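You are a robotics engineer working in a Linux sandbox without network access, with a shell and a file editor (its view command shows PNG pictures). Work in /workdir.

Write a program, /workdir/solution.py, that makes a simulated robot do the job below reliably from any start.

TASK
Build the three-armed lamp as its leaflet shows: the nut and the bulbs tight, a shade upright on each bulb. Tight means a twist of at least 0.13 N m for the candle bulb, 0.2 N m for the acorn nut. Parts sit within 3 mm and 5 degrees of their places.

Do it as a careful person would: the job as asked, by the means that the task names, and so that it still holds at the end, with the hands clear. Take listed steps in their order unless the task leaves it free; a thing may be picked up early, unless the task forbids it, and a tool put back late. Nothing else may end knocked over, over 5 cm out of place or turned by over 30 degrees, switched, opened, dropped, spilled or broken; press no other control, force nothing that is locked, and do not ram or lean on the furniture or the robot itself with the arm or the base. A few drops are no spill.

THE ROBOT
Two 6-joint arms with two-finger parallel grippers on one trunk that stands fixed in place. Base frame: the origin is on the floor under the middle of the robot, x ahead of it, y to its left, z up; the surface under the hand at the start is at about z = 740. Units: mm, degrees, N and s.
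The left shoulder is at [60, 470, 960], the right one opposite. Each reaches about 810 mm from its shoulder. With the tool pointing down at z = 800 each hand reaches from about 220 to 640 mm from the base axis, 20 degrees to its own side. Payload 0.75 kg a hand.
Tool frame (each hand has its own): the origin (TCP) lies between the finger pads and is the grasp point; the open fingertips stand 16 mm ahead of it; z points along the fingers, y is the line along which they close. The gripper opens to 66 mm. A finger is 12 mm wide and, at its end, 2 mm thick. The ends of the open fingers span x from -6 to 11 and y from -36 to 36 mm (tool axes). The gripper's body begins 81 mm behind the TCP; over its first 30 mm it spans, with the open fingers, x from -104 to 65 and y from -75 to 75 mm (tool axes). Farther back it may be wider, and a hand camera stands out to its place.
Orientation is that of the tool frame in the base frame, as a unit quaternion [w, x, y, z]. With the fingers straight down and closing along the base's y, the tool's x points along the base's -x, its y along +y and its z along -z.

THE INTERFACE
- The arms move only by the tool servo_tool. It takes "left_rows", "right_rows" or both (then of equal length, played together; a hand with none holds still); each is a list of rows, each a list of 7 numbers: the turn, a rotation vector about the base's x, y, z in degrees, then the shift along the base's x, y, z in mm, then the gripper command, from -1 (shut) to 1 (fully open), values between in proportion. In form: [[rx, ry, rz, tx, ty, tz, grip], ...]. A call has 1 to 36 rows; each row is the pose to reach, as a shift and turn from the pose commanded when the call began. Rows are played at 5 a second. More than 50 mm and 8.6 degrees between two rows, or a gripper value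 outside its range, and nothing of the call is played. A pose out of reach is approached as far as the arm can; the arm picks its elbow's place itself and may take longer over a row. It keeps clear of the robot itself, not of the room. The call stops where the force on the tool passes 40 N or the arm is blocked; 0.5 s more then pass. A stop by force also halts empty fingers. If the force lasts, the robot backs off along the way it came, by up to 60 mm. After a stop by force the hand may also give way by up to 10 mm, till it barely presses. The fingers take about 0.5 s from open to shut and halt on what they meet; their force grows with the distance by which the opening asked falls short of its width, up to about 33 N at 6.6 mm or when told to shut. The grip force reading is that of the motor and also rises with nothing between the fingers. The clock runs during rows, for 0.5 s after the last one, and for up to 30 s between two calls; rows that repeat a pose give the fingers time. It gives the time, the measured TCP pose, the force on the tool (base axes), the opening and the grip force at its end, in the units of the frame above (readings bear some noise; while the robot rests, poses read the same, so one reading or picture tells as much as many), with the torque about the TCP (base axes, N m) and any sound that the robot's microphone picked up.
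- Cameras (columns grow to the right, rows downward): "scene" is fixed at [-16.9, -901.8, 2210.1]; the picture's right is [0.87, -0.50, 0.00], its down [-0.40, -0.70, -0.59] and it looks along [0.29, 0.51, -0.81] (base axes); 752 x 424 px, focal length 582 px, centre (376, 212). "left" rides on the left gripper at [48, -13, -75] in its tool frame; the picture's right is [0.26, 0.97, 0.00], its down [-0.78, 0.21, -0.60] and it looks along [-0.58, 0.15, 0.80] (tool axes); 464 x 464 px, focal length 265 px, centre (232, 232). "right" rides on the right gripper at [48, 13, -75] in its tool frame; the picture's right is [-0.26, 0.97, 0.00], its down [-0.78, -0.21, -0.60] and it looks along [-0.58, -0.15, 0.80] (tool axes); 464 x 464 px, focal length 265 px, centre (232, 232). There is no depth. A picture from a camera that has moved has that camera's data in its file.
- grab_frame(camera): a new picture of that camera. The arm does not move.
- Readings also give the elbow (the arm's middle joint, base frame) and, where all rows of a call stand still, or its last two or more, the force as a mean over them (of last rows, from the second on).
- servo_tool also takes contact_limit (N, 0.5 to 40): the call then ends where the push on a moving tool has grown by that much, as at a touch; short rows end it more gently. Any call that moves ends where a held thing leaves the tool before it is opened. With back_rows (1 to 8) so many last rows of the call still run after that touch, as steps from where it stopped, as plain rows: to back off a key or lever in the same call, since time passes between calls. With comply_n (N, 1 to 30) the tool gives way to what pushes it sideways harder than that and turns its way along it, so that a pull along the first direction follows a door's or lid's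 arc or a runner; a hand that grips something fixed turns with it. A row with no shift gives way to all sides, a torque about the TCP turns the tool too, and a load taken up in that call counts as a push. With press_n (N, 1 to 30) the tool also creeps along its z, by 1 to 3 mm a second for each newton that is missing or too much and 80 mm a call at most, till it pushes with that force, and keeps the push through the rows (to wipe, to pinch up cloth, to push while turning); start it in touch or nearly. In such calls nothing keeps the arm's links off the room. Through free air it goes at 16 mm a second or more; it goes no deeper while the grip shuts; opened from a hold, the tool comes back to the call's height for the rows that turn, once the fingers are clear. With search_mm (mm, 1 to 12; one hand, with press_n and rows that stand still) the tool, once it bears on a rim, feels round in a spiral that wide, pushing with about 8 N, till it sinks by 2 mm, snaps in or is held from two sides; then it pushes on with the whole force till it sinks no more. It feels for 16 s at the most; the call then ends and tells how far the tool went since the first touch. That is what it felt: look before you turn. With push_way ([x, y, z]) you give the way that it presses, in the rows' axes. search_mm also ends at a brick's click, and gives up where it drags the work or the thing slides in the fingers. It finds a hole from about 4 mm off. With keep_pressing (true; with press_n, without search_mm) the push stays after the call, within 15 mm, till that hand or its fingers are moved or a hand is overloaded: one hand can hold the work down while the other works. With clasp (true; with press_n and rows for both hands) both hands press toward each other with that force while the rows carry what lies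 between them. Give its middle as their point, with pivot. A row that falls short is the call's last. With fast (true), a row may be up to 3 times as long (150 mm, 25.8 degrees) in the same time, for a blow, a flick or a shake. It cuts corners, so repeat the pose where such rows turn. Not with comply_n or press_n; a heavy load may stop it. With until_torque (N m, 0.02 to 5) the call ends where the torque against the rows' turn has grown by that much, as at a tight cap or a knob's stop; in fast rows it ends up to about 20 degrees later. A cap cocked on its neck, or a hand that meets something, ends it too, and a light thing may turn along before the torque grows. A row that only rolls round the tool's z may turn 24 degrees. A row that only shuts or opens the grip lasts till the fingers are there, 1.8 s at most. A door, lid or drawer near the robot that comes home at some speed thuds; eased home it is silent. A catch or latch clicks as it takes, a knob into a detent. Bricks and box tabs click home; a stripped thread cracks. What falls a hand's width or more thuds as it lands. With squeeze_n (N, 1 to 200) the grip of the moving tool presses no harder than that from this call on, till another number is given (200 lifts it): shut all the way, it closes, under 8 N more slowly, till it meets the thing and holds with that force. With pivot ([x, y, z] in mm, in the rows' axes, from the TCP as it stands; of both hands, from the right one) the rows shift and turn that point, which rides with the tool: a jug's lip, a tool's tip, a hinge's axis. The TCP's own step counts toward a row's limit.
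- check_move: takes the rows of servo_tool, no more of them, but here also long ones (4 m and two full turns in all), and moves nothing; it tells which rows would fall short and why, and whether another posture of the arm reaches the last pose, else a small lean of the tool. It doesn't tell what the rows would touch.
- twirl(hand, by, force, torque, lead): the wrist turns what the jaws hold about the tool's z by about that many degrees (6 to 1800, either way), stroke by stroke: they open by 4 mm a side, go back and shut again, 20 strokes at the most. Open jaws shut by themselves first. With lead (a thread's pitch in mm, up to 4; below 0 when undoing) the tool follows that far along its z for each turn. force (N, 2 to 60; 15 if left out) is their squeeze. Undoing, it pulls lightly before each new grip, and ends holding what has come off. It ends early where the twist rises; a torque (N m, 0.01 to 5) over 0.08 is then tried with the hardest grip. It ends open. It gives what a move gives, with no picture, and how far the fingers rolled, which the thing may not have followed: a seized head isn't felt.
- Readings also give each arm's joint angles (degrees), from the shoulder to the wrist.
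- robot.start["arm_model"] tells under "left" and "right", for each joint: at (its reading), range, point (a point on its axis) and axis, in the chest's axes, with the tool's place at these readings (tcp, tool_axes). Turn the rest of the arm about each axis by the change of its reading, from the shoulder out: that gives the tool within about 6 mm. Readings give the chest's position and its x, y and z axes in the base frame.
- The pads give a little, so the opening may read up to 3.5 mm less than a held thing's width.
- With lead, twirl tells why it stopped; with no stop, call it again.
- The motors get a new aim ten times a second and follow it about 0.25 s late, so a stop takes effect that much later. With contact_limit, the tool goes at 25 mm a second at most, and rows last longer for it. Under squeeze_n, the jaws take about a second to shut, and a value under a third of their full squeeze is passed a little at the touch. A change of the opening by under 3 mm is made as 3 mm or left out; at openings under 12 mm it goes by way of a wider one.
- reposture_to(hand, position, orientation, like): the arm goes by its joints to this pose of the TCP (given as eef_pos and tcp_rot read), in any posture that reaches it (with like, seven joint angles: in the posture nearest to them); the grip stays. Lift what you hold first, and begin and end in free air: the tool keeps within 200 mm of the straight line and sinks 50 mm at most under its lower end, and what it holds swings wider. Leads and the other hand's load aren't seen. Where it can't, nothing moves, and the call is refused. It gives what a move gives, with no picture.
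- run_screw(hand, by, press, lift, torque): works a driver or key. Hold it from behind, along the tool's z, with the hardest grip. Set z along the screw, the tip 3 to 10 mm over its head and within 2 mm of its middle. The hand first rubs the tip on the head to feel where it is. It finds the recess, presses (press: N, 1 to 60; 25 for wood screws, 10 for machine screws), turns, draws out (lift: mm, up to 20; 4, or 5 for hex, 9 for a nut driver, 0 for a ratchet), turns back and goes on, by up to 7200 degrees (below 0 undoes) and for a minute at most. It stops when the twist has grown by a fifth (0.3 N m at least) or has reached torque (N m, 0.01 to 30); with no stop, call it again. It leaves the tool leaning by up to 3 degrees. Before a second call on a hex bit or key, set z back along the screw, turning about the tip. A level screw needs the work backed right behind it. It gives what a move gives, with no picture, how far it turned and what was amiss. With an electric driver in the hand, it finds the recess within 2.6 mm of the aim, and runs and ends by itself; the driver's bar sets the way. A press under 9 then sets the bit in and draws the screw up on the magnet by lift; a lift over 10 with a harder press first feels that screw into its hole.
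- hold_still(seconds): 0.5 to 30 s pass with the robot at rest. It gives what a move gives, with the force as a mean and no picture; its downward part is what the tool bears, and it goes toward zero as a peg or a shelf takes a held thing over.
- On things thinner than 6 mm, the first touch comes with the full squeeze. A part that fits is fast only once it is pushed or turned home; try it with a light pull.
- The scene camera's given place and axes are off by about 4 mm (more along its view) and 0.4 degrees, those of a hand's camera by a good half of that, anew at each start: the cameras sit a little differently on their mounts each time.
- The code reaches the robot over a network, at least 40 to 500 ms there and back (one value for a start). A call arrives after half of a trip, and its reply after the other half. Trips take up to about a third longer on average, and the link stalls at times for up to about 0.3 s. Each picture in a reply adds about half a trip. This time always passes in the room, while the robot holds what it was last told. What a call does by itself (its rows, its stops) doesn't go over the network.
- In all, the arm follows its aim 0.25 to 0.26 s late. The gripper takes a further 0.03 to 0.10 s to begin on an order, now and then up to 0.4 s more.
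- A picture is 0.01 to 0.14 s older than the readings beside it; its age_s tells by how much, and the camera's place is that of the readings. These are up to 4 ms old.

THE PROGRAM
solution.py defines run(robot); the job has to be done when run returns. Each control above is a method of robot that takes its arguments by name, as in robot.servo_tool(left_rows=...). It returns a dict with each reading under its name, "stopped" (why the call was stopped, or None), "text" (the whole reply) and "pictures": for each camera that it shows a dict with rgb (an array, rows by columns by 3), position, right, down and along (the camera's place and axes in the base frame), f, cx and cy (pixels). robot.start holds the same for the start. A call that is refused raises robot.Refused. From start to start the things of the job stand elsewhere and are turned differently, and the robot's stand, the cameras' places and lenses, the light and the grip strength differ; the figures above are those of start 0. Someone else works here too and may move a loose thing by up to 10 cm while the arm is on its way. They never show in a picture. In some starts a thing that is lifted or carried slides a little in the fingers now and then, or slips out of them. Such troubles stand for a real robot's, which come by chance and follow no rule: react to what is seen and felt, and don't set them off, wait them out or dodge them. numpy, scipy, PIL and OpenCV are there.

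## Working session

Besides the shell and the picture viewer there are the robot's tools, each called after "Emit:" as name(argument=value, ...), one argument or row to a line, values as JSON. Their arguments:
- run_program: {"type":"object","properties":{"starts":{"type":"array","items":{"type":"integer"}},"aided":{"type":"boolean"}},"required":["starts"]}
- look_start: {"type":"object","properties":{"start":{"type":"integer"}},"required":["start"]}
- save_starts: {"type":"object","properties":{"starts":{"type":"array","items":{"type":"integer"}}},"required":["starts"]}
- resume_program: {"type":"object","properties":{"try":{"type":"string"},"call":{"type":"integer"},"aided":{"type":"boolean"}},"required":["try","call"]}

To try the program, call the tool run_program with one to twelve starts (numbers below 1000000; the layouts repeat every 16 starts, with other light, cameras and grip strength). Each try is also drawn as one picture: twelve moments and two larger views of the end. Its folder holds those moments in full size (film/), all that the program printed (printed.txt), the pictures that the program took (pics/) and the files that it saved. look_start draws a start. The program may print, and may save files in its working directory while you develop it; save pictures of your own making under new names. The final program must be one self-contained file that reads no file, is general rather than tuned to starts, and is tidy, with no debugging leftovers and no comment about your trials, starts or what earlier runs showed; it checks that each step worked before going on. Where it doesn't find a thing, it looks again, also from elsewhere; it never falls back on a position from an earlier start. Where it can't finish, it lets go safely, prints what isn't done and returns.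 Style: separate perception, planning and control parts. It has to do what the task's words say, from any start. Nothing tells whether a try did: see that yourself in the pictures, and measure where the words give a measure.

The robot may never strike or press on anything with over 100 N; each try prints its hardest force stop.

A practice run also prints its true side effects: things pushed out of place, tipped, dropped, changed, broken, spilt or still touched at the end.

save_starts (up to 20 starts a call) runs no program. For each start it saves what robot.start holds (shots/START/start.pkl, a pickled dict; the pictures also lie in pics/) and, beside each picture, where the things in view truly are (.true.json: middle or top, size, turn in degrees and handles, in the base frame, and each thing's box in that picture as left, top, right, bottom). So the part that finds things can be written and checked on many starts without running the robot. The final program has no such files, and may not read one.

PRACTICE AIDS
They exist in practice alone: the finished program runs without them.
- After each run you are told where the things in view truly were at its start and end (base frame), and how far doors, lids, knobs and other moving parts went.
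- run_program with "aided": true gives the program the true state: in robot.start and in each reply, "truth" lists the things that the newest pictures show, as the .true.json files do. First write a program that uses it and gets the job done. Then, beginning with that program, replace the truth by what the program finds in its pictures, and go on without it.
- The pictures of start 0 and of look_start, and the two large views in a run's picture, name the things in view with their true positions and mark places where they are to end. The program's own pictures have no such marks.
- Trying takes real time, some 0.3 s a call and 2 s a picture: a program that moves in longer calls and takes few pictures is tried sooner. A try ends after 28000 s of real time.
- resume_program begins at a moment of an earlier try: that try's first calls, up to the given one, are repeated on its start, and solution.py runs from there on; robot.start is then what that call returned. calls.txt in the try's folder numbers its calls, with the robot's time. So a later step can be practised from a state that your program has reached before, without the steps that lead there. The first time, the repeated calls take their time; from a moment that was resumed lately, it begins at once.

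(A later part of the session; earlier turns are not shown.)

```bash
cd /workdir && cat src/c_parts.py src/d_pictures.py src/e_fitting.py
```

```text
# ======================================================================================
# The lamp's parts, the fixtures on the table, and the robot's own shape
# ======================================================================================

SOCKETS = pose(R=about(Z, [0, 120, 240])) @ pose([20, 0, 94.7])
HOLDER = pose([90, 0, 8.1])

COLUMN = Shape("column", [
    Turned(BRASS, [(0, 0), (69.5, 0), (69.5, 6.7), (45.8, 12), (24.9, 17.5), (19, 22), (11.15, 34.2), (16.1, 46.5),
                   (15.6, 50.4), (11, 58.9), (30.9, 67.8), (30.9, 70.75), (10.95, 70.75), (10.95, 94.7), (3.9, 94.7),
                   (3.9, 132), (0, 132)]),
    *(Turned(BRASS, [(0, -24), (9.04, -24), (9.04, 0), (6.26, 0), (5.3, -2), (5.3, -22), (0, -22)], socket, (0, 0))
      for socket in SOCKETS)])

ARM = Shape("arm", [
    Turned(BRASS, [(0, -20.4), (4.3, -20.4), (5.05, -19.5), (5.05, 0), (0, 0)], square=(0, 0)),
    block(BRASS, [-6.55, -6.56, 0], [15.5, 6.56, 13.7]),
    Tube(BRASS, [(15.5, 6.9), (28.2, 6.9), (35.4, 2.2), (43.2, -18.8), (51.8, -26.5), (81.2, -26.7), (90.2, -16.5),
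                 (90, 1.7)], 4.23),
    Turned(BRASS, [(0, -6.4), (5, -6.4), (23, -2.5), (23, 0), (0, 0)], HOLDER),
    Turned(DARK, [(0, 0), (10.34, 0), (10.34, 48), (7.2, 48), (7.2, 30), (0, 30)], HOLDER)], gap=5.0)

COVER = Shape("cover", [
    Turned(BRASS, [(4.46, 0), (25.8, 0), (25.8, 9.1), (17.5, 12.5), (6.2, 15.9), (4.46, 15.9), (4.46, 0)])], True, 5.0)

NUT = Shape("nut", [
    Turned(BRASS, [(0, 14), (4.33, 14), (4.33, 0), (10.6, 0), (12.3, 4), (12.2, 17.9), (8.4, 27), (1.75, 35.85),
                   (0, 35.85)])], True, 4.0)

SLEEVE = Shape("sleeve", [Turned(WHITE, [(10.73, 0), (14, 0), (14, 47.8), (10.73, 47.8), (10.73, 0)])], True, 5.0, 2.2)

BULB = Shape("bulb", [
    Turned(WHITE, [(0, 0), (3.6, 0), (6.7, 3), (6.7, 16.7), (10.9, 22), (15.6, 31), (17.67, 42), (16.66, 53),
                   (12.7, 68), (6.5, 82), (2.8, 87.7), (0, 89)])], True, 5.0)

SHADE = Shape("shade", [
    Turned(RED, [(48, 2.5), (50, 2.5), (27.9, 72.5), (25.9, 72.5)]), ring(TRIM, 50.2, 1.6, 1.6), ring(TRIM, 26.6, 73.6, 1.6),
    ring(BRASS, 11.9, 59.4, 1.1), ring(BRASS, 19.1, 30, 1.1)], True, 8.0, 1.2)
SPOKE = np.array([[13, 0, 60.5], [25.5, 0, 72.5]])

HOLDER_ON_PAN = Shape("holder", [Turned(piece.material, piece.profile) for piece in ARM.pieces[3:]], True, 5.0)

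ARM_RACK = Shape("arm rack", [
    block(WOOD, [-72, -99.6, 0], [71.5, 99.6, 15]), block(WOOD, [-61.8, -99.6, 15], [-34.2, 99.6, 29.4]),
    *(Turned(WOOD, [(0, 29.4), (14.1, 29.4), (14.1, 53.6), (5.5, 53.6), (5.5, 32), (0, 32)], pose([-48, y, 0]), (0, 0))
      for y in (-66, 0, 66))], gap=12.0)

BULB_RACK = Shape("bulb rack", [block(WOOD, [-94.7, -30, 0], [94.7, 30, 21.5])], gap=10.0)

SLEEVE_BOARD = Shape("sleeve board", [
    block(WOOD, [-84.5, -25, 0], [84.5, 25, 11]),
    *(Turned(WOOD, [(0, 11), (8.1, 11), (8.1, 25.6), (0, 25.6)], pose([x, 0, 0])) for x in (-58, 0, 58))], gap=10.0)

LEAFLET = Shape("leaflet", [
    block(WHITE, [0, -209.5, 0], [3, 209.5, 297], pose([0, 0, 3.6], about(Y, 30))),
    block(WHITE, [0, -209.5, 0], [220, 209.5, 3])], gap=25.0)

FINGER_CORNERS = np.array([(x, y, z) for z, xs, ys in [(16, (-2.5, 8.5), (0, 2.5)), (-47, (-22, 29), (0, 17)),
                                                      (-68, (-20, 25), (0, 22))] for x in xs for y in ys], float)
FINGERS = [Shape("finger", [Hull(DARK, FINGER_CORNERS * [1, side, 1])], gap=7.0) for side in (1, -1)]
PALM = Shape("palm", [
    box(DARK, (-22, 26), (-75, 75), (-68, -128)), box(DARK, (-32, 26), (-28, 28), (-128, -200)),
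    box(DARK, (-110, -60), (-22, 22), (-92, -140)), box(DARK, (-70, -22), (-14, 14), (-110, -152)),
    box(DARK, (26, 66), (-27, 27), (-73, -108))], gap=13.0)
LINK = Shape("link", [Tube(DARK, [(0, 0), (0, 300)], 36)], gap=30.0)
BOUNDS = Shape("the robot's trunk, and the room beyond the table", [
    box(DARK, (-200, 180), (-620, 620), (500, 832)), box(DARK, (880, 1100), (-900, 900), (500, 1600)),
    *(box(DARK, (-20, 125), (400 * side, 540 * side), (832, 1010)) for side in (1, -1)),
    *(box(DARK, (-400, 900), (795 * side, 1100 * side), (500, 1600)) for side in (1, -1))], gap=400.0)


def fingers(tool, opening):
    return [Thing(shape, tool @ pose(Y * side * opening / 2)) for shape, side in zip(FINGERS, (1, -1))]


# ======================================================================================
# Perception: pictures, and where they were taken from
# ======================================================================================

def blur(image, sigma):
    return cv2.GaussianBlur(image, (0, 0), sigma)


def sample(image, uv):
    uv = uv.astype(np.float32)
    flat = uv.reshape(-1, uv.shape[-2], 2)
    values = cv2.remap(image, flat[..., 0], flat[..., 1], cv2.INTER_LINEAR, borderMode=cv2.BORDER_REPLICATE)
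    return values.reshape(uv.shape[:-1] + image.shape[2:])


def flattened(image, H, shape):
    return cv2.warpPerspective(image, H, shape[::-1], flags=cv2.INTER_LINEAR | cv2.WARP_INVERSE_MAP)


def ramp(values, zero, one):
    return np.clip((values - zero) / (one - zero), 0, 1)


def log_colour(rgb, sigma):
    """Log blue and red against green, and log green."""
    logs = np.log(blur(rgb.astype(np.float32), sigma) + 4)
    return logs[..., 2] - logs[..., 1], logs[..., 0] - logs[..., 1], logs[..., 1]


class Camera:
    """A hand camera: its seat on the tool, and the table's colour as it sees it."""

    def __init__(self, hand, kinematics):
        side = 1 if hand == "left" else -1
        axes = frame([-0.5755, 0.1542 * side, 0.8032], [-0.7758, 0.2079 * side, -0.5958])
        self.hand, self.kinematics = hand, kinematics
        self.nominal = pose([47.6, -12.7 * side, -75.3], axes)
        self.mount = self.nominal.copy()
        self.colours = []

    def place(self, joints):
        return self.kinematics.tool(joints) @ self.mount

    def table_colour(self, rgb):
        blue, red, light = log_colour(rgb[::3, ::3], 0.7)
        table = (blue > 0.1) & (blue > red) & (light > 3.9)
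        if table.mean() > 0.15 or table.any() and not self.colours:
            self.colours.append([np.median(channel[table]) for channel in (blue, red, light)])
        return np.median(self.colours, 0)


class Picture:
    """A hand camera's picture with its pose, its colour classes and what the own fingers hide."""

    def __init__(self, camera, data, joints, opening):
        self.camera, self.rgb, self.opening = camera, data["rgb"], opening
        self.focal, self.centre = data["f"], np.array([data["cx"], data["cy"]]) - 0.5
        self.size = np.array(self.rgb.shape[1::-1])
        told = pose(data["position"], frame(data["along"], data["down"]))
        self.joints = camera.kinematics.solve(told @ inverse(camera.nominal), true=False)
        if np.isnan(self.joints).any():
            self.joints = joints
        self.T = camera.place(self.joints)
        self.colour = blur(self.rgb.astype(np.float32), 0.6)
        self.classes = self._classify(camera.table_colour(self.rgb))
        self.fingers = self._finger_mask()

    @property
    def tool(self):
        return self.T @ inverse(self.camera.mount)

    def _classify(self, table):
        """For each material a layer that tells, from 0 to 255, how well each pixel's colour suits it."""
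        blue, red, light = (channel - level for channel, level in zip(log_colour(self.rgb, 0.8), table))
        warm = red + blue / 3
        pale = ramp(blue, -0.09, -0.15) * ramp(blue, -0.68, -0.52) * ramp(red, 0.26, 0.16)
        layers = {BRASS: ramp(blue, -0.52, -0.72) * ramp(red, 0.7, 0.5) * ramp(light, -1.6, -1.1),
                  DARK: pale * ramp(light - blue, -0.05, -0.4),
                  WHITE: pale * ramp(light + blue, -1.3, -0.7) * ramp(light - 2 * blue, 0.0, 0.25) * ramp(warm, -0.055, -0.09),
                  RED: ramp(red, 0.25, 0.45) * ramp(blue, -0.55, -0.35),
                  WOOD: pale * ramp(blue, -0.26, -0.34) * ramp(warm, -0.11, -0.08),
                  CLOTH: ramp(blue, -0.17, -0.10) * ramp(red, 0.16, 0.08) * ramp(light, -1.4, -1.0),
                  TRIM: ramp(blue, -0.28, -0.42) * ramp(blue, -0.95, -0.78) * ramp(red, 0.04, 0.12) * ramp(red, 0.52, 0.36)}
        return np.array([layers[material] * 255 for material in COLOURS], np.uint8)

    def _finger_mask(self):
        mask = np.zeros(self.rgb.shape[:2], np.uint8)
        for finger in fingers(pose(), self.opening):
            local = apply(inverse(self.camera.mount) @ finger.T, finger.shape.pieces[0].hull.points)
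            uv = local[:, :2] / np.maximum(local[:, 2:], 4) * self.focal + self.centre
            cv2.fillConvexPoly(mask, cv2.convexHull(np.round(uv).astype(np.int32)), 1)
        return cv2.dilate(mask, np.ones((9, 9), np.uint8)) > 0

    def project(self, points):
        """Pixels and depths."""
        local = (points - pos(self.T)) @ rot(self.T)
        return local[..., :2] / np.maximum(local[..., 2:], 1) * self.focal + self.centre, local[..., 2]

    def sees(self, points, margin=3):
        """Pixels of the points, and whether they are in the picture and clear of the fingers."""
        uv, depth = self.project(points)
        inside = (depth > 15) & (uv > margin).all(-1) & (uv < self.size - 1 - margin).all(-1)
        pixels = np.clip(uv + 0.5, 0, self.size - 1).astype(np.intp)
        return pixels, inside & ~self.fingers[pixels[..., 1], pixels[..., 0]]

    def cover(self, things):
        """For each material, the pixels on which the things have it, hidden or not."""
        layers = np.zeros(self.classes.shape, np.uint8)
        for thing in things:
            uv, depth = self.project(apply(thing.T, thing.shape.points))
            radii = (0.7 * thing.shape.gap * self.focal / np.maximum(depth, 30) + 1.5).astype(int)
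            near = (depth > 30) & (np.abs(uv - self.centre).max(1) < self.centre[0] + radii)
            for (u, v), radius, material in zip(uv[near].round().astype(int).tolist(), radii[near].tolist(), thing.shape.materials[near]):
                cv2.circle(layers[material], (u, v), radius, 1, -1)
        return layers

    def plan_view(self, corner, cell, shape):
        """The map from the cells of a level grid (rows along x) to pixels, and the cells' depths."""
        lens = np.array([[self.focal, 0, self.centre[0]], [0, self.focal, self.centre[1]], [0, 0, 1]])
        H = lens @ rot(self.T).T @ np.column_stack([Y * cell, X * cell, corner - pos(self.T)])
        return H, (H[2, 0] * np.arange(shape[1]) + H[2, 1] * np.arange(shape[0])[:, None] + H[2, 2]).astype(np.float32)

    def rays(self, uv):
        return np.concatenate([(uv - self.centre) / self.focal, np.ones(uv.shape[:-1] + (1,))], -1) @ rot(self.T).T

    def on_level(self, uv, height=TABLE_Z):
        rays = self.rays(uv)
        return pos(self.T) + rays * ((height - self.T[2, 3]) / rays[..., 2:])


class Grain:
    """The table's colour grain seen from straight above; it ties pictures to each other."""

    CORNER = np.array([150.0, -780.0])
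    EXTENT = np.array([870.0, 1560.0])

    def __init__(self, cell, values, weights):
        self.cell, self.values, self.weights = cell, values, weights

    @classmethod
    def of(cls, picture, cell):
        shape = tuple((cls.EXTENT / cell).astype(int))
        H, depth = picture.plan_view(np.append(cls.CORNER, TABLE_Z), cell, shape)
        table = (picture.classes[CLOTH] > 127) & (picture.colour[..., 2] < 250) & (picture.colour[..., 1] > 35)
        table = cv2.erode(cv2.morphologyEx(table.astype(np.uint8), cv2.MORPH_CLOSE, np.ones((3, 3))), np.ones((9, 9)))
        footprint = np.maximum(depth ** 2 / np.float32(picture.focal * (picture.T[2, 3] - TABLE_Z)), 0.8)
        mask = ((flattened(table.astype(np.float32), H, shape) > 0.99) & (depth > 10) & (footprint < 3.4)).astype(np.float32)
        tint = flattened(log_colour(picture.rgb, 0.9)[0], H, shape) * mask
        fine, coarse = (blur(tint, s) / (blur(mask, s) + 1e-4) for s in (1.0, 4.7))
        return cls(cell, (fine - coarse) * mask, mask / footprint ** 2)

    @classmethod
    def merged(cls, grains):
        weights = sum(g.weights for g in grains)
        return cls(grains[0].cell, sum(g.values * g.weights for g in grains) / (weights + 1e-6), weights)

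    def matches(self, other, reach, half=13, step=17):
        """Pairs of table points, here and in the other grain, that look alike."""
        both = ((self.weights > 0) & (other.weights > 0)).astype(np.float32)
        if both[::8, ::8].sum() < 20:
            return np.zeros((0, 2, 3))
        r = int(np.ceil(reach / self.cell))
        wide = np.pad(other.values, r + half)
        filled = cv2.boxFilter(both, -1, (2 * half + 1,) * 2, borderType=cv2.BORDER_CONSTANT)
        pairs = []
        for i, j in np.argwhere(filled[half:-half:step, half:-half:step] > 0.72) * step + half:
            patch = self.values[i - half:i + half + 1, j - half:j + half + 1]
            C = cv2.matchTemplate(wide[i:i + 2 * (r + half) + 1, j:j + 2 * (r + half) + 1], patch, cv2.TM_CCORR_NORMED)
            a, b = np.unravel_index(C.argmax(), C.shape)
            if C[a, b] < 0.6 or min(a, b) == 0 or max(a, b) == 2 * r:
                continue
            N = C[a - 1:a + 2, b - 1:b + 2].astype(float)
            skew = (N[0, 2] + N[2, 0] - N[0, 0] - N[2, 2]) / 4
            curve = np.array([[2 * N[1, 1] - N[0, 1] - N[2, 1], skew], [skew, 2 * N[1, 1] - N[1, 0] - N[1, 2]]])
            if np.linalg.eigvalsh(curve)[0] > 0.004:
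                peak = np.linalg.solve(curve, [(N[2, 1] - N[0, 1]) / 2, (N[1, 2] - N[1, 0]) / 2])
                pairs.append([[i, j], np.array([i + a - r, j + b - r]) + peak])
        flat = np.reshape(pairs, (-1, 2, 2)) * self.cell + self.CORNER
        return np.concatenate([flat, np.full(flat.shape[:2] + (1,), TABLE_Z)], -1)


def ground_jacobian(picture, points):
    """How the table points under fixed pixels move with the camera's step."""
    levers = points - pos(picture.T)
    J = motion_jacobian(levers)
    return J[:, :2] - (levers[:, :2] / levers[:, 2:])[:, :, None] * J[:, 2:]


class Calibration:
    """Finds the joints' zero offsets and the cameras' seats from pictures that share table grain."""

    PRIOR = np.array([1.0, 1.0, 1.0, 2.5, 4.0, 3.0, 0.3, 0.3, 0.3, 1.8, 1.8, 1.8])
    PLAY = np.array([0.07, 0.07, 0.07, 0.35, 0.35, 0.35])

    def __init__(self, cameras):
        self.cameras = cameras
        self.values = np.zeros((2, 12))
        self.grain = None

    def _adopt(self):
        for hand, values in zip(HANDS, self.values):
            camera = self.cameras[hand]
            camera.kinematics.offsets = values[:6].copy()
            camera.mount = nudged(camera.nominal, values[6:])

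    def _prediction(self, picture):
        """The camera's pose by the joints, and how it changes with that hand's twelve values."""
        camera, steps = picture.camera, np.eye(6) * 0.01
        T = camera.place(picture.joints)
        varied = [camera.place(picture.joints + steps), camera.kinematics.tool(picture.joints) @ nudged(camera.mount, steps)]
        return T, difference(np.concatenate(varied), T).T / 0.01

    def _adjust(self, pictures, links, noise):
        count = 24 + 6 * len(pictures)
        for round_ in range(9):
            H, g = np.zeros((count, count)), np.zeros(count)
            H[:24, :24] = np.diag(np.tile(self.PRIOR, 2) ** -2.0)
            g[:24] = H[:24, :24] @ self.values.ravel()

            def add(columns, J, residuals, weights):
                H[np.ix_(columns, columns)] += J.T @ (J * weights[:, None])
                g[columns] += J.T @ (residuals * weights)

            own = [24 + 6 * k + np.arange(6) for k in range(len(pictures))]
            for picture, columns in zip(pictures, own):
                T, J = self._prediction(picture)
                gap = difference(picture.T, T)
                shared = 12 * HANDS.index(picture.camera.hand) + np.arange(12)
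                add(np.r_[columns, shared], np.hstack([np.eye(6), -J]), gap, 1 / (self.PLAY ** 2 + gap ** 2 / 6))
            scale = noise * max(1, 8 * 0.55 ** round_)
            for i, j, uv_i, uv_j in links:
                a, b = pictures[i].on_level(uv_i), pictures[j].on_level(uv_j)
                J = np.concatenate([ground_jacobian(pictures[i], (a + b) / 2), -ground_jacobian(pictures[j], (a + b) / 2)], 2)
                weights = 0.5 / (scale ** 2 + norm(a - b) ** 2)
                add(np.r_[own[i], own[j]], J.reshape(-1, 12), (a - b)[:, :2].ravel(), np.repeat(weights, 2))
            step = -np.linalg.solve(H, g)
            self.values += step[:24].reshape(2, 12)
            self._adopt()
            for picture, columns in zip(pictures, own):
                picture.T = nudged(picture.T, step[columns])
        self.doubt = np.sqrt(np.diag(np.linalg.inv(H))[:24]).reshape(2, 12)

    def solve(self, pictures):
        passes = [(2.6, 65, 4.0), (1.5, 22, 1.5)] * (self.grain is None) + [(1.5, 6, 0.7), (1.5, 4, 0.6)]
        for cell, reach, noise in passes:
            grains = [Grain.of(picture, cell) for picture in pictures]
            links = []
            for i, j in itertools.combinations(range(len(pictures)), 2):
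                pairs = grains[i].matches(grains[j], reach)
                if len(pairs) >= 3:
                    links.append((i, j, pictures[i].project(pairs[:, 0])[0], pictures[j].project(pairs[:, 1])[0]))
            self._adjust(pictures, links, noise)
        self.grain = Grain.merged([Grain.of(picture, 1.5) for picture in pictures])

    def register(self, picture):
        """Refine a picture's pose against the table's grain; returns how many patches agree."""
        pairs = Grain.of(picture, 1.5).matches(self.grain, 7)
        if len(pairs) < 5:
            return 0
        uv, told = picture.project(pairs[:, 0])[0], picture.T
        for scale in (3, 1.5, 0.8, 0.6, 0.6):
            gaps = (picture.on_level(uv) - pairs[:, 1])[:, :2]
            J = ground_jacobian(picture, pairs[:, 1]).reshape(-1, 6)
            weights = np.repeat(1 / (scale ** 2 + norm(gaps) ** 2), 2)
            drift = difference(picture.T, told)
            prior = 1 / (2 * self.PLAY ** 2 + drift ** 2 / 6)
            H = J.T @ (J * weights[:, None]) + np.diag(prior)
            picture.T = nudged(picture.T, -np.linalg.solve(H, J.T @ (gaps.ravel() * weights) + prior * drift))
        return int((norm(gaps) < 1.2).sum())


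# ======================================================================================
# Perception: fitting a shape's edges to pictures
# ======================================================================================

def hidden(points, eye, things):
    """Which points the things hide from the eye."""
    ways, lengths = unit(eye - points), norm(eye - points)
    blocked = np.zeros(len(points), bool)
    for thing in things:
        along = dot(thing.middle - points, ways)
        half = np.sqrt(np.maximum(thing.shape.radius ** 2 - norm(thing.middle - points) ** 2 + along ** 2, 0))
        first, last = np.maximum(along - half, 2), np.minimum(along + half, lengths - 10)
        near = (first < last) & ~blocked
        if near.any():
            steps = np.linspace(first[near], last[near], int((last - first)[near].max() / thing.shape.wall) + 2).T
            blocked[near] = thing.distance(points[near, None] + ways[near, None] * steps[..., None], 1).min(1) < -0.35
    return blocked


class Sighting:
    """The edges that a thing and its riders should show in one picture, and where the picture has them."""

    def __init__(self, thing, picture, others=(), carrier=np.eye(4)):
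        self.picture, self.carrier = picture, carrier
        placed = thing.at(carrier @ thing.T)
        eye = apply(inverse(placed.T), pos(picture.T)[None])[0]
        self.scale = picture.focal / norm(eye - thing.shape.middle)
        edges = [member.edges(eye, max(1.5, 4.5 / self.scale)) for member in thing.at(pose()).family]
        columns = [np.concatenate(column) for column in zip(*edges)]
        points = apply(placed.T, columns[0])
        keep = picture.sees(points, 6)[1] & (points[:, 2] > TABLE_Z - 3)
        keep[keep] = ~hidden(points[keep], pos(picture.T), [*placed.family, *others])
        self.points, self.tangents, self.outward, self.outline, self.materials = (c[keep] for c in columns)
        self.reach = self.targets = self.normals = self.strength = None

    def search(self, T, reach):
        """Look across each edge for the step in colour that suits it best: `reach` pixels far, more if close by."""
        picture, T = self.picture, self.carrier @ T
        reach = self.reach = 2 + (reach - 2) * np.clip(self.scale, 1, 3)
        uv, along, out = (picture.project(apply(T, self.points + d))[0] for d in (0, self.tangents * 0.2, self.outward * 0.2))
        along = unit(along - uv)
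        normals = along[:, ::-1] * [1, -1]
        normals *= np.where(dot(normals, out - uv) < 0, -1, 1)[:, None]
        offsets = np.arange(-2 * np.ceil(reach) - 6, 2 * np.ceil(reach) + 7) / 2
        lines = uv[:, None] + normals[:, None] * offsets[:, None]
        colour = sum(sample(picture.colour, lines + along[:, None] * s) for s in (-1.2, 0, 1.2)) / 3
        slope = norm(np.gradient(colour, axis=1)) * 2
        contrast = norm(np.gradient(np.log(colour + 12), axis=1)) * 2
        own = np.zeros(lines.shape[:2], np.float32)
        for material in np.unique(self.materials):
            rows = self.materials == material
            own[rows] = sample(picture.classes[material], lines[rows]) / 255
        inner, outer = np.roll(own, 4, 1), np.roll(own, -4, 1)
        score = contrast / (contrast + 0.12) * (0.25 + 0.75 * inner)
        score *= np.where(self.outline[:, None], 1 - 0.45 * outer, 0.8)
        score *= (slope >= np.roll(slope, 1, 1)) & (slope > np.roll(slope, -1, 1)) & (np.abs(offsets) <= reach)
        best = np.clip((score * np.exp(-(offsets / reach) ** 2)).argmax(1), 1, len(offsets) - 2)
        rows = np.arange(len(uv))
        before, peak, after = (slope[rows, best + k] for k in (-1, 0, 1))
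        found = offsets[best] + np.clip((after - before) / np.maximum(2 * peak - before - after, 1e-6), -1, 1) / 4
        self.normals, self.targets = normals, dot(uv, normals) + found
        self.strength = ramp(score[rows, best], 0.08, 0.4)

    def residuals(self, T):
        """Pixel gaps, and how they change as the edge points move."""
        picture = self.picture
        points = apply(self.carrier @ T, self.points)
        uv, depth = picture.project(points)
        slant = dot(self.normals, uv - picture.centre)[:, None]
        gradient = np.hstack([self.normals * picture.focal, -slant]) / np.maximum(depth, 1)[:, None] @ rot(picture.T).T
        return dot(uv, self.normals) - self.targets, gradient, points


class Fit:
    """A fitted pose, with the number of edge points expected in each picture and the share that was found."""

    def __init__(self, T, shift, shares, counts):
        self.T, self.shift, self.shares, self.counts = T, shift, np.array(shares), np.array(counts)
        self.share = float(self.shares @ self.counts / max(self.counts.sum(), 1))


def fit_pose(thing, pictures, others=(), slack=(6.0, 6.0), reaches=(10, 6, 3.5, 2, 2), held=False):
    """Fit a thing to pictures. `slack` is the doubt in its turn and place: two or six numbers.

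    A `held` thing is posed in the hand that took the first picture; the fit also tells by what shift that hand is off.
    """
    prior = np.diag(np.append(np.repeat(slack, 6 // len(slack)), [2.0] * 3) ** -2.0)
    prior[:3, :3] += 100 * thing.shape.round * np.outer(axis_z(thing.T), axis_z(thing.T))
    carrier = pictures[0].tool if held else np.eye(4)
    if held:
        sight = unit(pos(carrier) - pos(pictures[1].T))
        prior[6:, 6:] += 0.8 * np.outer(sight, sight)  # a shift along the other camera's sight hardly shows
    start, T, shift = thing.T @ pose(thing.shape.middle), thing.T, np.zeros(3)
    sightings = []
    for stage, reach in enumerate(reaches):
        if stage % 2 == 0 and (stage < len(reaches) - 1 or not stage):
            sightings = [Sighting(thing.at(T), p, others, shifted(carrier, shift * (k > 0))) for k, p in enumerate(pictures)]
        usable = [s for s in sightings if len(s.points) > 5]
        for sighting in usable:
            sighting.search(T, reach)
        for narrowing in (2.5, 4, 4):
            centred = T @ pose(thing.shape.middle)
            H, g = prior, prior @ np.append(difference(centred, start), shift)
            for s in usable:
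                gaps, gradient, points = s.residuals(T)
                levers = apply(inverse(s.carrier), points) - pos(centred)
                J = np.einsum("ni,nij->nj", gradient @ rot(s.carrier), motion_jacobian(levers))
                J = np.hstack([J, gradient * (held and s is not sightings[0])])
                weights = s.strength / ((s.reach / narrowing) ** 2 + gaps ** 2) / 4
                H, g = H + J.T @ (J * weights[:, None]), g + J.T @ (gaps * weights)
            step = -np.linalg.solve(H, g)
            T, shift = nudged(centred, step[:6]) @ pose(-thing.shape.middle), shift + step[6:]
            for s in sightings[1:]:
                s.carrier = shifted(carrier, shift)
    shares = [float(np.mean(s.strength * ramp(np.abs(s.residuals(T)[0]), 1.6, 0.8))) if len(s.points) > 5 else 0.0
              for s in sightings]
    return Fit(T, shift, shares, [len(s.points) for s in sightings])


def best_fit(thing, starts, pictures, others, slack, held=False):
    """Fit a thing from each of several poses, and finish the fit that suits the pictures best."""
    rough = [fit_pose(thing.at(T), pictures[:4], others, slack, (9, 6, 3), held) for T in starts]
    T = max(rough, key=lambda fit: fit.share).T
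    return fit_pose(thing.at(T), pictures, others, slack, (4, 3, 2, 2), held)


def lies_reversed(thing, picture, others):
    """Whether a thing suits a close picture clearly better when it is turned end for end."""
    same, reverse = (fit_pose(thing.at(T), [picture], others, (4, 3)).share for T in (thing.T, thing.T @ thing.shape.flip))
    return reverse > same + 0.12


def fit_sockets(column, pictures, others):
    """Find how a column is turned, once its place is known."""
    turned = [Thing(COLUMN, T) for T in column.T @ pose(R=about(Z, np.arange(-60, 60, 10)))]
    best = max((fit_pose(thing, pictures[:3], others, (0.1, 0.1, 8, 0.3, 0.3, 0.2), (3,)) for thing in turned), key=lambda fit: fit.share)
    return fit_pose(Thing(COLUMN, best.T), pictures, others, (0.2, 0.2, 8, 2, 2, 0.6), (3, 2, 2))


def fit_spokes(shade, pictures):
    """The shade's pose, turned so that one of its three bright spokes lies along its x."""
    poses = shade.T @ pose(R=about(Z, np.arange(0, 360, 4)))
    points = apply(poses, spread(*SPOKE, 2.5)).reshape(-1, 3)
    total, count = np.zeros(len(points)), np.zeros(len(points))
    for picture in pictures:
        seen = picture.sees(points)[1] & ~hidden(points, pos(picture.T), [shade])
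        if seen.any():
            light = np.log(sample(picture.colour, picture.project(points)[0][None])[0, :, 0] + 25)
            total, count = total + seen * (light - np.median(light[seen])), count + seen
    scores = total.reshape(3, 30, -1).sum((0, 2)) / (count.reshape(3, 30, -1).sum((0, 2)) + 5)
    return poses[ndimage.gaussian_filter1d(scores, 1, mode="wrap").argmax()]
```

```bash
cd /workdir && cat src/f_finding.py src/h_clearance.py
```

```text
# ======================================================================================
# Perception: finding things anywhere on the table
# ======================================================================================

def sphere_directions(count):
    k = np.arange(count) + 0.5
    return heading(k * 137.5078, np.degrees(np.arcsin(1 - 2 * k / count)))


ANY_AXIS = np.array([np.eye(3)] + [turn_onto(Z, d) for d in sphere_directions(140)])
STANDING = {COLUMN: 120, ARM_RACK: 360, BULB_RACK: 180, SLEEVE_BOARD: 180, LEAFLET: 360}
CORES = {COLUMN: 8.0, ARM_RACK: 8.0, HOLDER_ON_PAN: 26.0}
CELL = 4.0
GRID_CORNER = np.array([160.0, -720.0, TABLE_Z + 2])
GRID_COUNTS = np.array([180, 370, 58])


def cell_centres(cells):
    return GRID_CORNER + cells * CELL


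def cells_of(points):
    return np.moveaxis(np.clip((points - GRID_CORNER) / CELL + 0.5, 0, GRID_COUNTS - 1).astype(np.intp), -1, 0)


def gathered(picture, layers, level):
    """Layers of a picture spread over one level of the grid, counting less from afar."""
    shape = tuple(GRID_COUNTS[:2])
    H, depth = picture.plan_view(cell_centres(Z * level), CELL, shape)
    return flattened(layers, H, shape) * ((depth > 30) * (300 / np.maximum(depth, 250)) ** 2)[..., None]


class Backdrop:
    """The table top's outline and the leaflet that stands on it."""

    def __init__(self, pictures):
        sums = sum(gathered(p, np.dstack([p.classes[CLOTH] / np.float32(255) * ~p.fingers, ~p.fingers]), 0) for p in pictures)
        cloth = sums[..., 0] / (sums[..., 1] + 0.1)
        plain = ndimage.binary_opening(cloth > 0.55, iterations=3)
        labels = ndimage.label(plain)[0]
        cells = np.argwhere(labels == np.bincount(labels[plain]).argmax())
        outline = cv2.boxPoints(cv2.minAreaRect((GRID_CORNER[:2] + cells * CELL).astype(np.float32)))
        self.table = Hull(CLOTH, [(x, y, z) for x, y in outline for z in (0, 2000)])
        self.leaflet = self._find_leaflet(np.minimum(cloth, 0.4), pictures)

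    @staticmethod
    def _find_leaflet(cloth, pictures):
        def border(margin):
            corners = np.array([[60, 210 + margin, 0], [-margin, 210 + margin, 0]])
            corners = np.vstack([corners, corners[::-1] * [1, -1, 1]])
            return np.vstack([spread(a, b, 12) for a, b in zip(corners, corners[1:])])

        places = np.stack(np.meshgrid(np.arange(540, 860, 6), np.arange(-260, 260, 8), TABLE_Z), -1).reshape(-1, 1, 3)
        poses = pose(places, about(Z, np.arange(-24, 25, 2))).reshape(-1, 4, 4).astype(np.float32)
        inside, outside = (cloth[tuple(cells_of(apply(poses, border(margin)))[:2])].mean(1) for margin in (-7, 7))
        guess = Thing(LEAFLET, poses[(outside - inside).argmax()].astype(float))
        return verify(guess, pictures, [])

    def weights(self, picture):
        """How much each pixel counts: fully before the table, little before the room, not before the leaflet."""
        uv = np.moveaxis(np.mgrid[1.5:picture.size[1]:4, 1.5:picture.size[0]:4][::-1], 0, -1)
        ground = picture.on_level(uv)
        weights = np.where(self.table.distance(ground) < -4, 1, 0.25) * (picture.rays(uv)[..., 2] < -0.1)
        back = inverse(self.leaflet.T)
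        eye, ground = apply(back, pos(picture.T)[None])[0], apply(back, ground)
        weights *= (ground[..., 0] < -4) | (np.abs(ground[..., 1]) > 216)
        facing = heading(180, 30)
        share = dot(eye, facing) / (dot(eye - ground, facing) + 1e-9)
        hit = eye + (ground - eye) * share[..., None]
        weights *= (share < 0) | (share > 1) | (np.abs(hit[..., 1]) > 216) | (hit[..., 2] > 270)
        return cv2.resize(weights.astype(np.float32), tuple(picture.size), interpolation=cv2.INTER_NEAREST) * ~picture.fingers


class Votes:
    """For each cell of the space over the table, how far the pictures agree on a material that no known thing explains."""

    def __init__(self, pictures, backdrop, known):
        self.table = backdrop.table
        stacks = []
        for picture in pictures:
            fresh = 1 - (picture.cover(known) * picture.classes).max(0) / np.float32(255)
            layers = np.dstack([*picture.classes[:CLOTH] * fresh, picture.classes[CLOTH], 75 + 180 * fresh])
            layers *= backdrop.weights(picture)[..., None]
            stacks.append([np.ascontiguousarray(four, np.uint8) for four in (layers[..., :4], layers[..., -4:])])
        self.values = np.zeros((CLOTH, *GRID_COUNTS), np.float16)
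        for level in range(GRID_COUNTS[2]):
            low, high = (sum(gathered(p, stack[k], level) for p, stack in zip(pictures, stacks)) for k in (0, 1))
            shares = (np.dstack([low, high[..., 1]]) - 1.5 * high[..., 2:3]) / (high[..., 3:] + 100)
            self.values[..., level] = np.maximum(shares, -0.4).transpose(2, 0, 1)
        self.support = np.full(GRID_COUNTS[:2], TABLE_Z, np.float32)
        for thing in known:
            self.erase(thing)

    def erase(self, thing):
        """Take the votes away that a known thing accounts for."""
        corners = apply(thing.T, thing.shape.points)
        low, high = cells_of(corners.min(0) - 12), cells_of(corners.max(0) + 12) + 1
        cells = np.moveaxis(np.mgrid[low[0]:high[0], low[1]:high[1], low[2]:high[2]], 0, -1)
        gaps = thing.distance(cell_centres(cells), 20)
        region = self.values[:, low[0]:high[0], low[1]:high[1], low[2]:high[2]]
        for material in (BRASS, DARK, WHITE, WOOD):  # a shade may be round any thing
            region[material][gaps < -1] = -0.4
        if thing.shape is not LEAFLET:
            tops = np.where(gaps < 3, cell_centres(cells)[..., 2], TABLE_Z).max(2)
            np.maximum.at(self.support, (cells[..., 0, 0], cells[..., 0, 1]), tops)
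        for material in set(thing.shape.materials) - {TRIM}:
            region[material][gaps < 4] = np.minimum(region[material][gaps < 4], 0)

    def scorer(self, shape, count):
        """A function that rates poses of the shape: its material inside its skin, and none just outside."""
        rays = shape.points[:, None] + shape.normals[:, None] * np.arange(4, 60, 3)[:, None]
        exposed = np.nonzero((shape.distance(rays).min(1) > 1) & (shape.materials != TRIM))[0]
        picked = exposed[np.linspace(0, len(exposed) - 1, min(count, len(exposed))).astype(int)]
        points, normals, materials = shape.points[picked], shape.normals[picked], shape.materials[picked]
        skin = np.vstack([points - normals * 1.5, points + normals * (5 + shape.radius / 15)]).astype(np.float32)

        def rate(poses):
            placed = apply(poses.astype(np.float32), skin)
            cells = cells_of(placed)
            inside, outside = np.split(self.values[(np.tile(materials, 2), *cells)].astype(np.float32), 2, -1)
            afloat = (placed[..., 2] - self.support[cells[0], cells[1]]).min(-1) * (shape is not HOLDER_ON_PAN)
            heights, beyond = np.split(placed[..., 2] - TABLE_Z, 2, -1)
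            inside = np.where(heights < -2, -0.4, inside)
            return inside.mean(-1) - 0.5 * (np.maximum(outside, 0) * (beyond > 0)).mean(-1) - 0.4 * ramp(afloat, 3, 20)
        return lambda poses: np.concatenate([rate(poses[k:k + 8000]) for k in range(0, len(poses), 8000)])

    def _borne(self, cells, height):
        """Which cells lie over the table, no higher than that over what could bear a thing."""
        centres = cell_centres(cells)
        return (self.table.distance(centres) < 12) & (centres[:, 2] - self.support[cells[:, 0], cells[:, 1]] < height)

    def leftovers(self, count):
        """Places where the pictures show something that no known thing explains."""
        values = ndimage.uniform_filter(np.maximum(self.values[:WOOD].max(0), 0).astype(np.float32), 3)
        cells = np.argwhere(values > 0.2)
        cells = cells[self._borne(cells, 40)]
        places, found = cell_centres(cells[np.argsort(-values[tuple(cells.T)])]), []
        while len(places) and len(found) < count:
            found.append(places[0])
            places = places[norm(places - places[0]) > 80]
        return found

    def guesses(self, shape, count):
        """The best few poses for a shape, well apart, with their scores."""
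        standing, core = shape in STANDING, Z * CORES.get(shape, shape.middle[2])
        values = self.values[DARK if shape is HOLDER_ON_PAN else np.bincount(shape.materials).argmax()]
        stride = 2 if shape.radius < 50 else 3
        cells = np.argwhere(values[::stride, ::stride, ::1 if standing else 2] > 0.15) * [stride, stride, 2 - standing]
        cells = cells[self._borne(cells, 100 if shape is HOLDER_ON_PAN else shape.radius) & ((cells[:, 2] == core[2] // CELL) | (not standing))]
        seeds = cell_centres(cells[np.argsort(-values[tuple(cells.T)])[:3000]])
        if not len(seeds):
            return []
        if standing:
            seeds[:, 2] = TABLE_Z + core[2]
        turns = about(Z, np.arange(0, STANDING[shape], 7.5)) if standing else ANY_AXIS
        poses = pose(seeds[:, None] - turns @ core, turns).reshape(-1, 4, 4)
        poses = poses[np.argsort(-self.scorer(shape, 60 if standing else 30)(poses))[:15000]]
        rate, found = self.scorer(shape, 200), []
        poses = poses[np.argsort(-rate(poses))]
        while len(poses) and len(found) < count:
            found.append(climb(poses[0], shape, rate, standing))
            near = norm(apply(poses, core[None])[:, 0] - apply(poses[0], core[None])) < max(16, 0.45 * shape.radius)
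            alike = angle_between(poses[:, :3, 0 if standing else 2], poses[0, :3, 0 if standing else 2]) < 55
            poses = poses[~(near & alike)]
        return found


def climb(T, shape, rate, standing):
    """Improve a pose by ever smaller random steps; returns it with its score."""
    random = np.random.default_rng(0)
    free = np.array([0, 0, 1, 1, 1, 0]) * 0.6 if standing else np.ones(6)
    centred = T @ pose(shape.middle)
    for size in (1.0, 0.7, 0.5, 0.3):
        steps = random.normal(size=(120, 6)) * [9, 9, 9, 4, 4, 4] * free * size
        steps[0] = 0
        scores = rate(nudged(centred, steps) @ pose(-shape.middle))
        centred = nudged(centred, steps[np.argsort(-scores)[:6]].mean(0))
    T = centred @ pose(-shape.middle)
    return T, float(rate(T[None])[0])


def best_views(thing, pictures, count=6):
    """The pictures that show a thing largest, from different sides."""
    points = apply(thing.T, thing.shape.points[:40])
    sights = np.reshape([thing.middle - pos(picture.T) for picture in pictures], (-1, 3))
    worth = np.array([picture.sees(points)[1].mean() for picture in pictures]) * (150 / np.maximum(norm(sights), 100)) ** 1.5
    chosen = []
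    while len(chosen) < count and worth.max(initial=0) > 0.03:
        chosen.append(worth.argmax())
        worth = worth * ramp(angle_between(sights, sights[chosen[-1]]), -15, 45)
        worth[chosen] = 0
    return [pictures[k] for k in chosen]


def colour_match(thing, pictures, others=()):
    """The share of a thing's visible surface that has its material's colour in the pictures."""
    total = count = 0.0
    samples = [(apply(part.T, part.shape.points[:150]), part.shape.normals[:150] @ rot(part.T).T, part.shape.materials[:150])
               for part in thing.family]
    points, normals, materials = (np.concatenate(column) for column in zip(*samples))
    for picture in pictures:
        pixels, seen = picture.sees(points)
        seen &= dot(unit(pos(picture.T) - points), normals) > 0.35
        seen[seen] = ~hidden(points[seen], pos(picture.T), [*thing.family, *others])
        total += picture.classes[materials[seen], pixels[seen, 1], pixels[seen, 0]].sum() / 255
        count += seen.sum()
    return total / max(count, 8)


def rated(thing, fit, pictures, others):
    """A copy of the thing at a fitted pose, with its quality from edges and colours."""
    thing = thing.at(fit.T)
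    thing.quality = fit.share * np.sqrt(colour_match(thing, pictures, others)) * ramp(fit.counts.sum(), 10, 50)
    return thing


def verify(guess, pictures, others):
    """Fit a guess to the pictures that show it best; returns the thing as they have it."""
    shape, views, starts = guess.shape, best_views(guess, pictures), [guess.T]
    if shape is NUT:
        axes = np.vstack([heading(np.arange(0, 360, 45)), Z])
        starts += list(pose(guess.middle, frame(axes, np.cross(axes, [0.1, 0.2, 1]))) @ pose(-shape.middle))
    if shape in (BULB, COVER):
        starts.append(guess.T @ shape.flip)
    if guess.riders:
        starts += list(guess.T @ pose(R=about(Z, [-16, -8, 8, 16])))
    fit = best_fit(guess, starts, views, others, (0.3, 0.3, 8, 8, 8, 0.6) if shape in STANDING else (12, 6))
    if shape is COLUMN and not guess.riders:
        fit = fit_sockets(Thing(shape, fit.T), views, others)
    thing = rated(guess, fit, views, others)
    if shape is SHADE:
        thing.T = fit_spokes(thing, views)
    if shape is SLEEVE and axis_z(thing.T)[2] < 0:
        thing.T = thing.T @ SLEEVE.flip
    return thing


def overlap(a, b):
    """The share of a's surface that lies in or on b."""
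    return float((b.distance(apply(a.T, a.shape.points), 5) < 1).mean())


def is_sure(thing):
    return thing.quality > (0.45 if thing.shape is SHADE or thing.shape in STANDING else 0.6)


def find(shape, count, votes, pictures, known, hints=()):
    """Up to `count` things of a shape, other than the known ones. `hints` are things that may well be there."""
    if shape is ARM:
        rate, guesses = votes.scorer(ARM, 250), []
        for T, score in votes.guesses(HOLDER_ON_PAN, 6 + 5 * count):
            poses = T @ pose(R=about(Z, np.arange(0, 360, 8))) @ inverse(HOLDER)
            guesses.append(climb(poses[rate(poses).argmax()], ARM, rate, False))
    else:
        guesses = votes.guesses(shape, 4 + 5 * count)
    guesses += [(hint.T, 0.1) for hint in hints if hint.shape is shape]
    found = []
    for T, score in sorted(guesses, key=lambda pair: -pair[1]):
        sure = [thing for thing in found if is_sure(thing)]
        if score > 0.05 and len(sure) < count and all(overlap(Thing(shape, T), thing) < 0.2 for thing in sure):
            thing = verify(Thing(shape, T), pictures, known + sure)
            if all(overlap(thing, other) < 0.3 for other in known + sure):
                found.append(thing)
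    things = []
    for thing in sorted(found, key=lambda thing: -thing.quality):
        if thing.quality > 0.33 and len(things) < count and all(overlap(thing, other) < 0.3 for other in things):
            things.append(thing)
            votes.erase(thing)
    return things


STOCK = [{COLUMN: 1, SHADE: 3, ARM_RACK: 1, BULB_RACK: 1, SLEEVE_BOARD: 1}, {ARM: 3}, {COVER: 1, BULB: 3}, {SLEEVE: 3, NUT: 1}]


def lacking(group, things):
    """How many of each shape in a group of the stock are not among the things."""
    counts = {shape: count - sum(thing.shape is shape for thing in things) for shape, count in group.items()}
    return {shape: count for shape, count in counts.items() if count > 0}


def take_stock(pictures, backdrop, known, hints):
    """The known things and those of the rest that the pictures show, found from large to small."""
    known = list(known)
    for group in STOCK:
        if lacking(group, known):
            votes = Votes(pictures, backdrop, known)
            for shape, count in lacking(group, known).items():
                known += find(shape, count, votes, pictures, known, hints)
    return known


# ======================================================================================
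# Planning: clearance and paths
# ======================================================================================

class Probe:
    """Points of a moving body, in small clusters so that far things are ruled out quickly."""

    def __init__(self, points, spacing, padding=0.0):
        seeds = points[thinned(points, spacing)]
        owner = norm(points[:, None] - seeds).argmin(1)
        self.clusters = np.array([np.resize(points[owner == k], (np.bincount(owner).max(), 3)) for k in range(len(seeds))])
        self.centres = self.clusters.mean(1)
        self.radii = norm(self.clusters - self.centres[:, None]).max(1)
        self.points, self.padding = points, padding

    def clearance(self, poses, things, within):
        """For each pose, the gap to the table and the things, cut off at `within`."""
        reach = within + self.padding
        gaps = np.minimum((poses[:, 2, :3] @ self.points.T).min(1) + poses[:, 2, 3] - TABLE_Z, reach)
        centres = apply(poses, self.centres)
        for thing in things:
            rows, columns = np.nonzero(thing.distance(centres, reach + self.radii.max() + 1) - self.radii < gaps[:, None])
            if len(rows):
                np.minimum.at(gaps, rows, thing.distance(apply(poses[rows], self.clusters[columns]), reach).min(1))
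        return gaps - self.padding


def finger_probe(shape):
    skin = shape.pieces[0].surface(1.5)[0]
    tip = skin[skin[:, 2] > -4]
    return Probe(np.vstack([tip[thinned(tip, 2.5)], shape.points]), 16)


FINGER_PROBES = [finger_probe(shape) for shape in FINGERS]
PALM_PROBE = Probe(PALM.points, 36, 4)
LINK_PROBE = Probe(np.outer(np.arange(0, 301, 20), Z), 50, 46)


@functools.cache
def load_probe(shape):
    return Probe(shape.points, 20)


def hand_clearance(tools, openings, things, within):
    """The gap that fingers and palm keep at these tool poses."""
    half = np.broadcast_to(openings, len(tools))[:, None] * Y / 2
    gaps = [probe.clearance(tools @ pose(half * side), things, within) for probe, side in zip(FINGER_PROBES, (1, -1))]
    return np.minimum.reduce([*gaps, PALM_PROBE.clearance(tools, things, within)])


def forearm_pose(elbow, wrist):
    return pose(elbow, frame(wrist - elbow, np.cross(wrist - elbow, [0.01, 0.02, 1])))


def hand_body(tool, opening):
    return [*fingers(tool, opening), Thing(PALM, tool)]


def arm_body(kinematics, joints, opening):
    """An arm as things that the other one has to avoid."""
    elbow, wrist, tool = kinematics.links(joints)
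    return [*hand_body(tool, opening), Thing(LINK, forearm_pose(elbow, wrist))]


class Space:
    """The room that one arm has among some things, with its opening and its load (posed in the tool)."""

    MARGIN = 22.0

    def __init__(self, kinematics, things, opening, load=None, table=None):
        self.kinematics, self.opening, self.load, self.table = kinematics, opening, load, table
        self.things = [*things, Thing(BOUNDS, pose())]

    def clearance(self, joints, within=MARGIN, opening=None):
        """The smallest gap for each set of joint angles; -99 out of reach."""
        result = np.full(len(joints), -99.0)
        valid = self.kinematics.room(joints) > -1.5
        if valid.any():
            elbow, wrist, tools = self.kinematics.links(joints[valid])
            openings = np.broadcast_to(self.opening if opening is None else opening, len(joints))[valid]
            gaps = [hand_clearance(tools, openings, self.things, within),
                    LINK_PROBE.clearance(forearm_pose(elbow, wrist), self.things, within)]
            if self.load:
                gaps.append(load_probe(self.load.shape).clearance(tools @ self.load.T, self.things, within))
            result[valid] = np.minimum.reduce(gaps)
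        return result

    def line_clearance(self, starts, shifts, steps, within=8.0, opening=None):
        """The smallest gap while tool poses go straight by these shifts; -99 where they cannot."""
        gaps, before = np.full(len(starts), float(within)), None
        for share in np.linspace(0, 1, steps):
            joints = self.kinematics.solve(shifted(starts, shifts * share))
            if before is not None:
                joints[~(np.abs(joints - before).max(1) < 40)] = np.nan
            joints[gaps < -3] = np.nan
            gaps, before = np.minimum(gaps, self.clearance(joints, within, opening)), joints
        return gaps

    def retreat(self, joints):
        """The tool pose to which a hand that is close to something best goes straight; None where it need not or cannot."""
        kinematics, tool = self.kinematics, self.kinematics.tool(joints)
        homeward = unit((kinematics.shoulder - pos(tool)) * [1, 1, 0])
        goals = np.array([kinematics.backed(tool, back) for back in (40, 70)]
                         + [shifted(tool, (Z + homeward * lean) * rise) for rise in (25, 45, 90) for lean in (0, 0.4, 1.5)])
        lines = kinematics.solve(nudged(tool, np.linspace(0, 1, 13)[:, None, None] * difference(goals, tool)))
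        gaps = np.maximum(self.clearance(lines.reshape(-1, 6), 12), -12).reshape(13, -1)
        scores = gaps[1:].min(0) + gaps[1:4].mean(0) + gaps[-1] - norm(pos(goals) - pos(tool)) / 100
        usable = (np.abs(np.diff(lines, axis=0)).max((0, 2)) < 20) & (gaps[-1] > gaps[0]) & (gaps[0] < 8)
        return goals[np.where(usable, scores, -np.inf).argmax()] if usable.any() else None

    def _risk(self, joints):
        """How far a load goes beyond its bounds: over the table's edge, or leaning."""
        if not self.load:
            return np.zeros(len(joints))
        poses = self.kinematics.tool(joints) @ self.load.T
        outside = self.table.distance(apply(poses, self.load.shape.middle[None])[:, 0]) + 25
        return np.maximum(np.maximum(outside, angle_between(axis_z(poses), Z) - MOST_LEAN.get(self.load.shape, 180)), 0)

    def _stations(self, start, goal, count, risk):
        """Free joint angles round and above the straight way."""
        random = np.random.default_rng(count)
        between = start + (goal - start) * np.clip(random.uniform(-0.3, 1.3, (count * 8, 1)), 0, 1)
        scales = random.uniform(0.1, 1, (len(between), 1))
        tools = self.kinematics.tool(between)
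        turns = random.normal(size=(len(tools), 3)) * 30
        if self.load and self.load.shape in MOST_LEAN:
            tools[:, :3, :3] = np.array([turn_onto(axis, Z) for axis in axis_z(tools @ self.load.T)]) @ rot(tools)
            turns *= Z
        shifts = random.normal(size=(len(tools), 3)) * [110, 110, 70] + Z * 110
        ends = self.kinematics.tool(np.array([start, goal]))
        tools = [shifted(ends, Z * 45), shifted(ends, Z * 100), ends @ pose(-Z * 60), nudged(tools, np.hstack([turns, shifts]) * scales)]
        joints = self.kinematics.solve(np.concatenate(tools))
        joints = joints[self.kinematics.room(joints) > 2]
        return joints[(self.clearance(joints) > self.MARGIN - 0.1) & (self._risk(joints) < risk)][:count]

    def path(self, start, goal):
        """Joint waypoints from start to goal, or None. Tight ends may be left and entered gradually."""
        ends = np.array([start, goal])
        end_gaps, end_tools, risk = self.clearance(ends), self.kinematics.tool(ends), self._risk(ends).max() + 4

        def is_free(a, b):
            joints = np.linspace(a, b, int(travel(a, b) / 14) + 3)[1:-1]
            steps = difference(self.kinematics.tool(joints)[:, None], end_tools)
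            needed = (end_gaps - 3 + 0.15 * (norm(steps[..., 3:]) + norm(steps[..., :3]))).min(1)
            needed = np.minimum(needed, self.MARGIN - 2)
            return self._risk(joints).max() < risk and all((self.clearance(joints[k::3]) > needed[k::3]).all() for k in (1, 0, 2))

        if is_free(start, goal):
            return [goal]
        for count in (40, 150):
            nodes = np.vstack([ends, self._stations(start, goal, count, risk)])
            costs, checked = travel(nodes[:, None], nodes) + 60, set()
            costs[0, 1] = costs[1, 0] = np.inf
            while len(checked) < 4 * count:
                lengths, before = dijkstra(costs, indices=1, return_predecessors=True)
                if np.isinf(lengths[0]):
                    break
                route = [0]
                while route[-1] != 1:
                    route.append(before[route[-1]])
                for i, j in zip(route, route[1:]):
                    if (i, j) not in checked:
                        checked |= {(i, j)}
                        if not is_free(nodes[i], nodes[j]):
                            costs[i, j] = costs[j, i] = np.inf
                            costs[:, [i, j]] += 25  # so that the search turns to other stations
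                            break
                else:
                    return list(nodes[route[1:]])
        return None


MOST_LEAN = {COLUMN: 6, SHADE: 20}


def travel(a, b):
    """Roughly how far the hand's corners go between two sets of joint angles."""
    return norm((a - b) * [9, 9, 7, 3.5, 3.5, 2])
```

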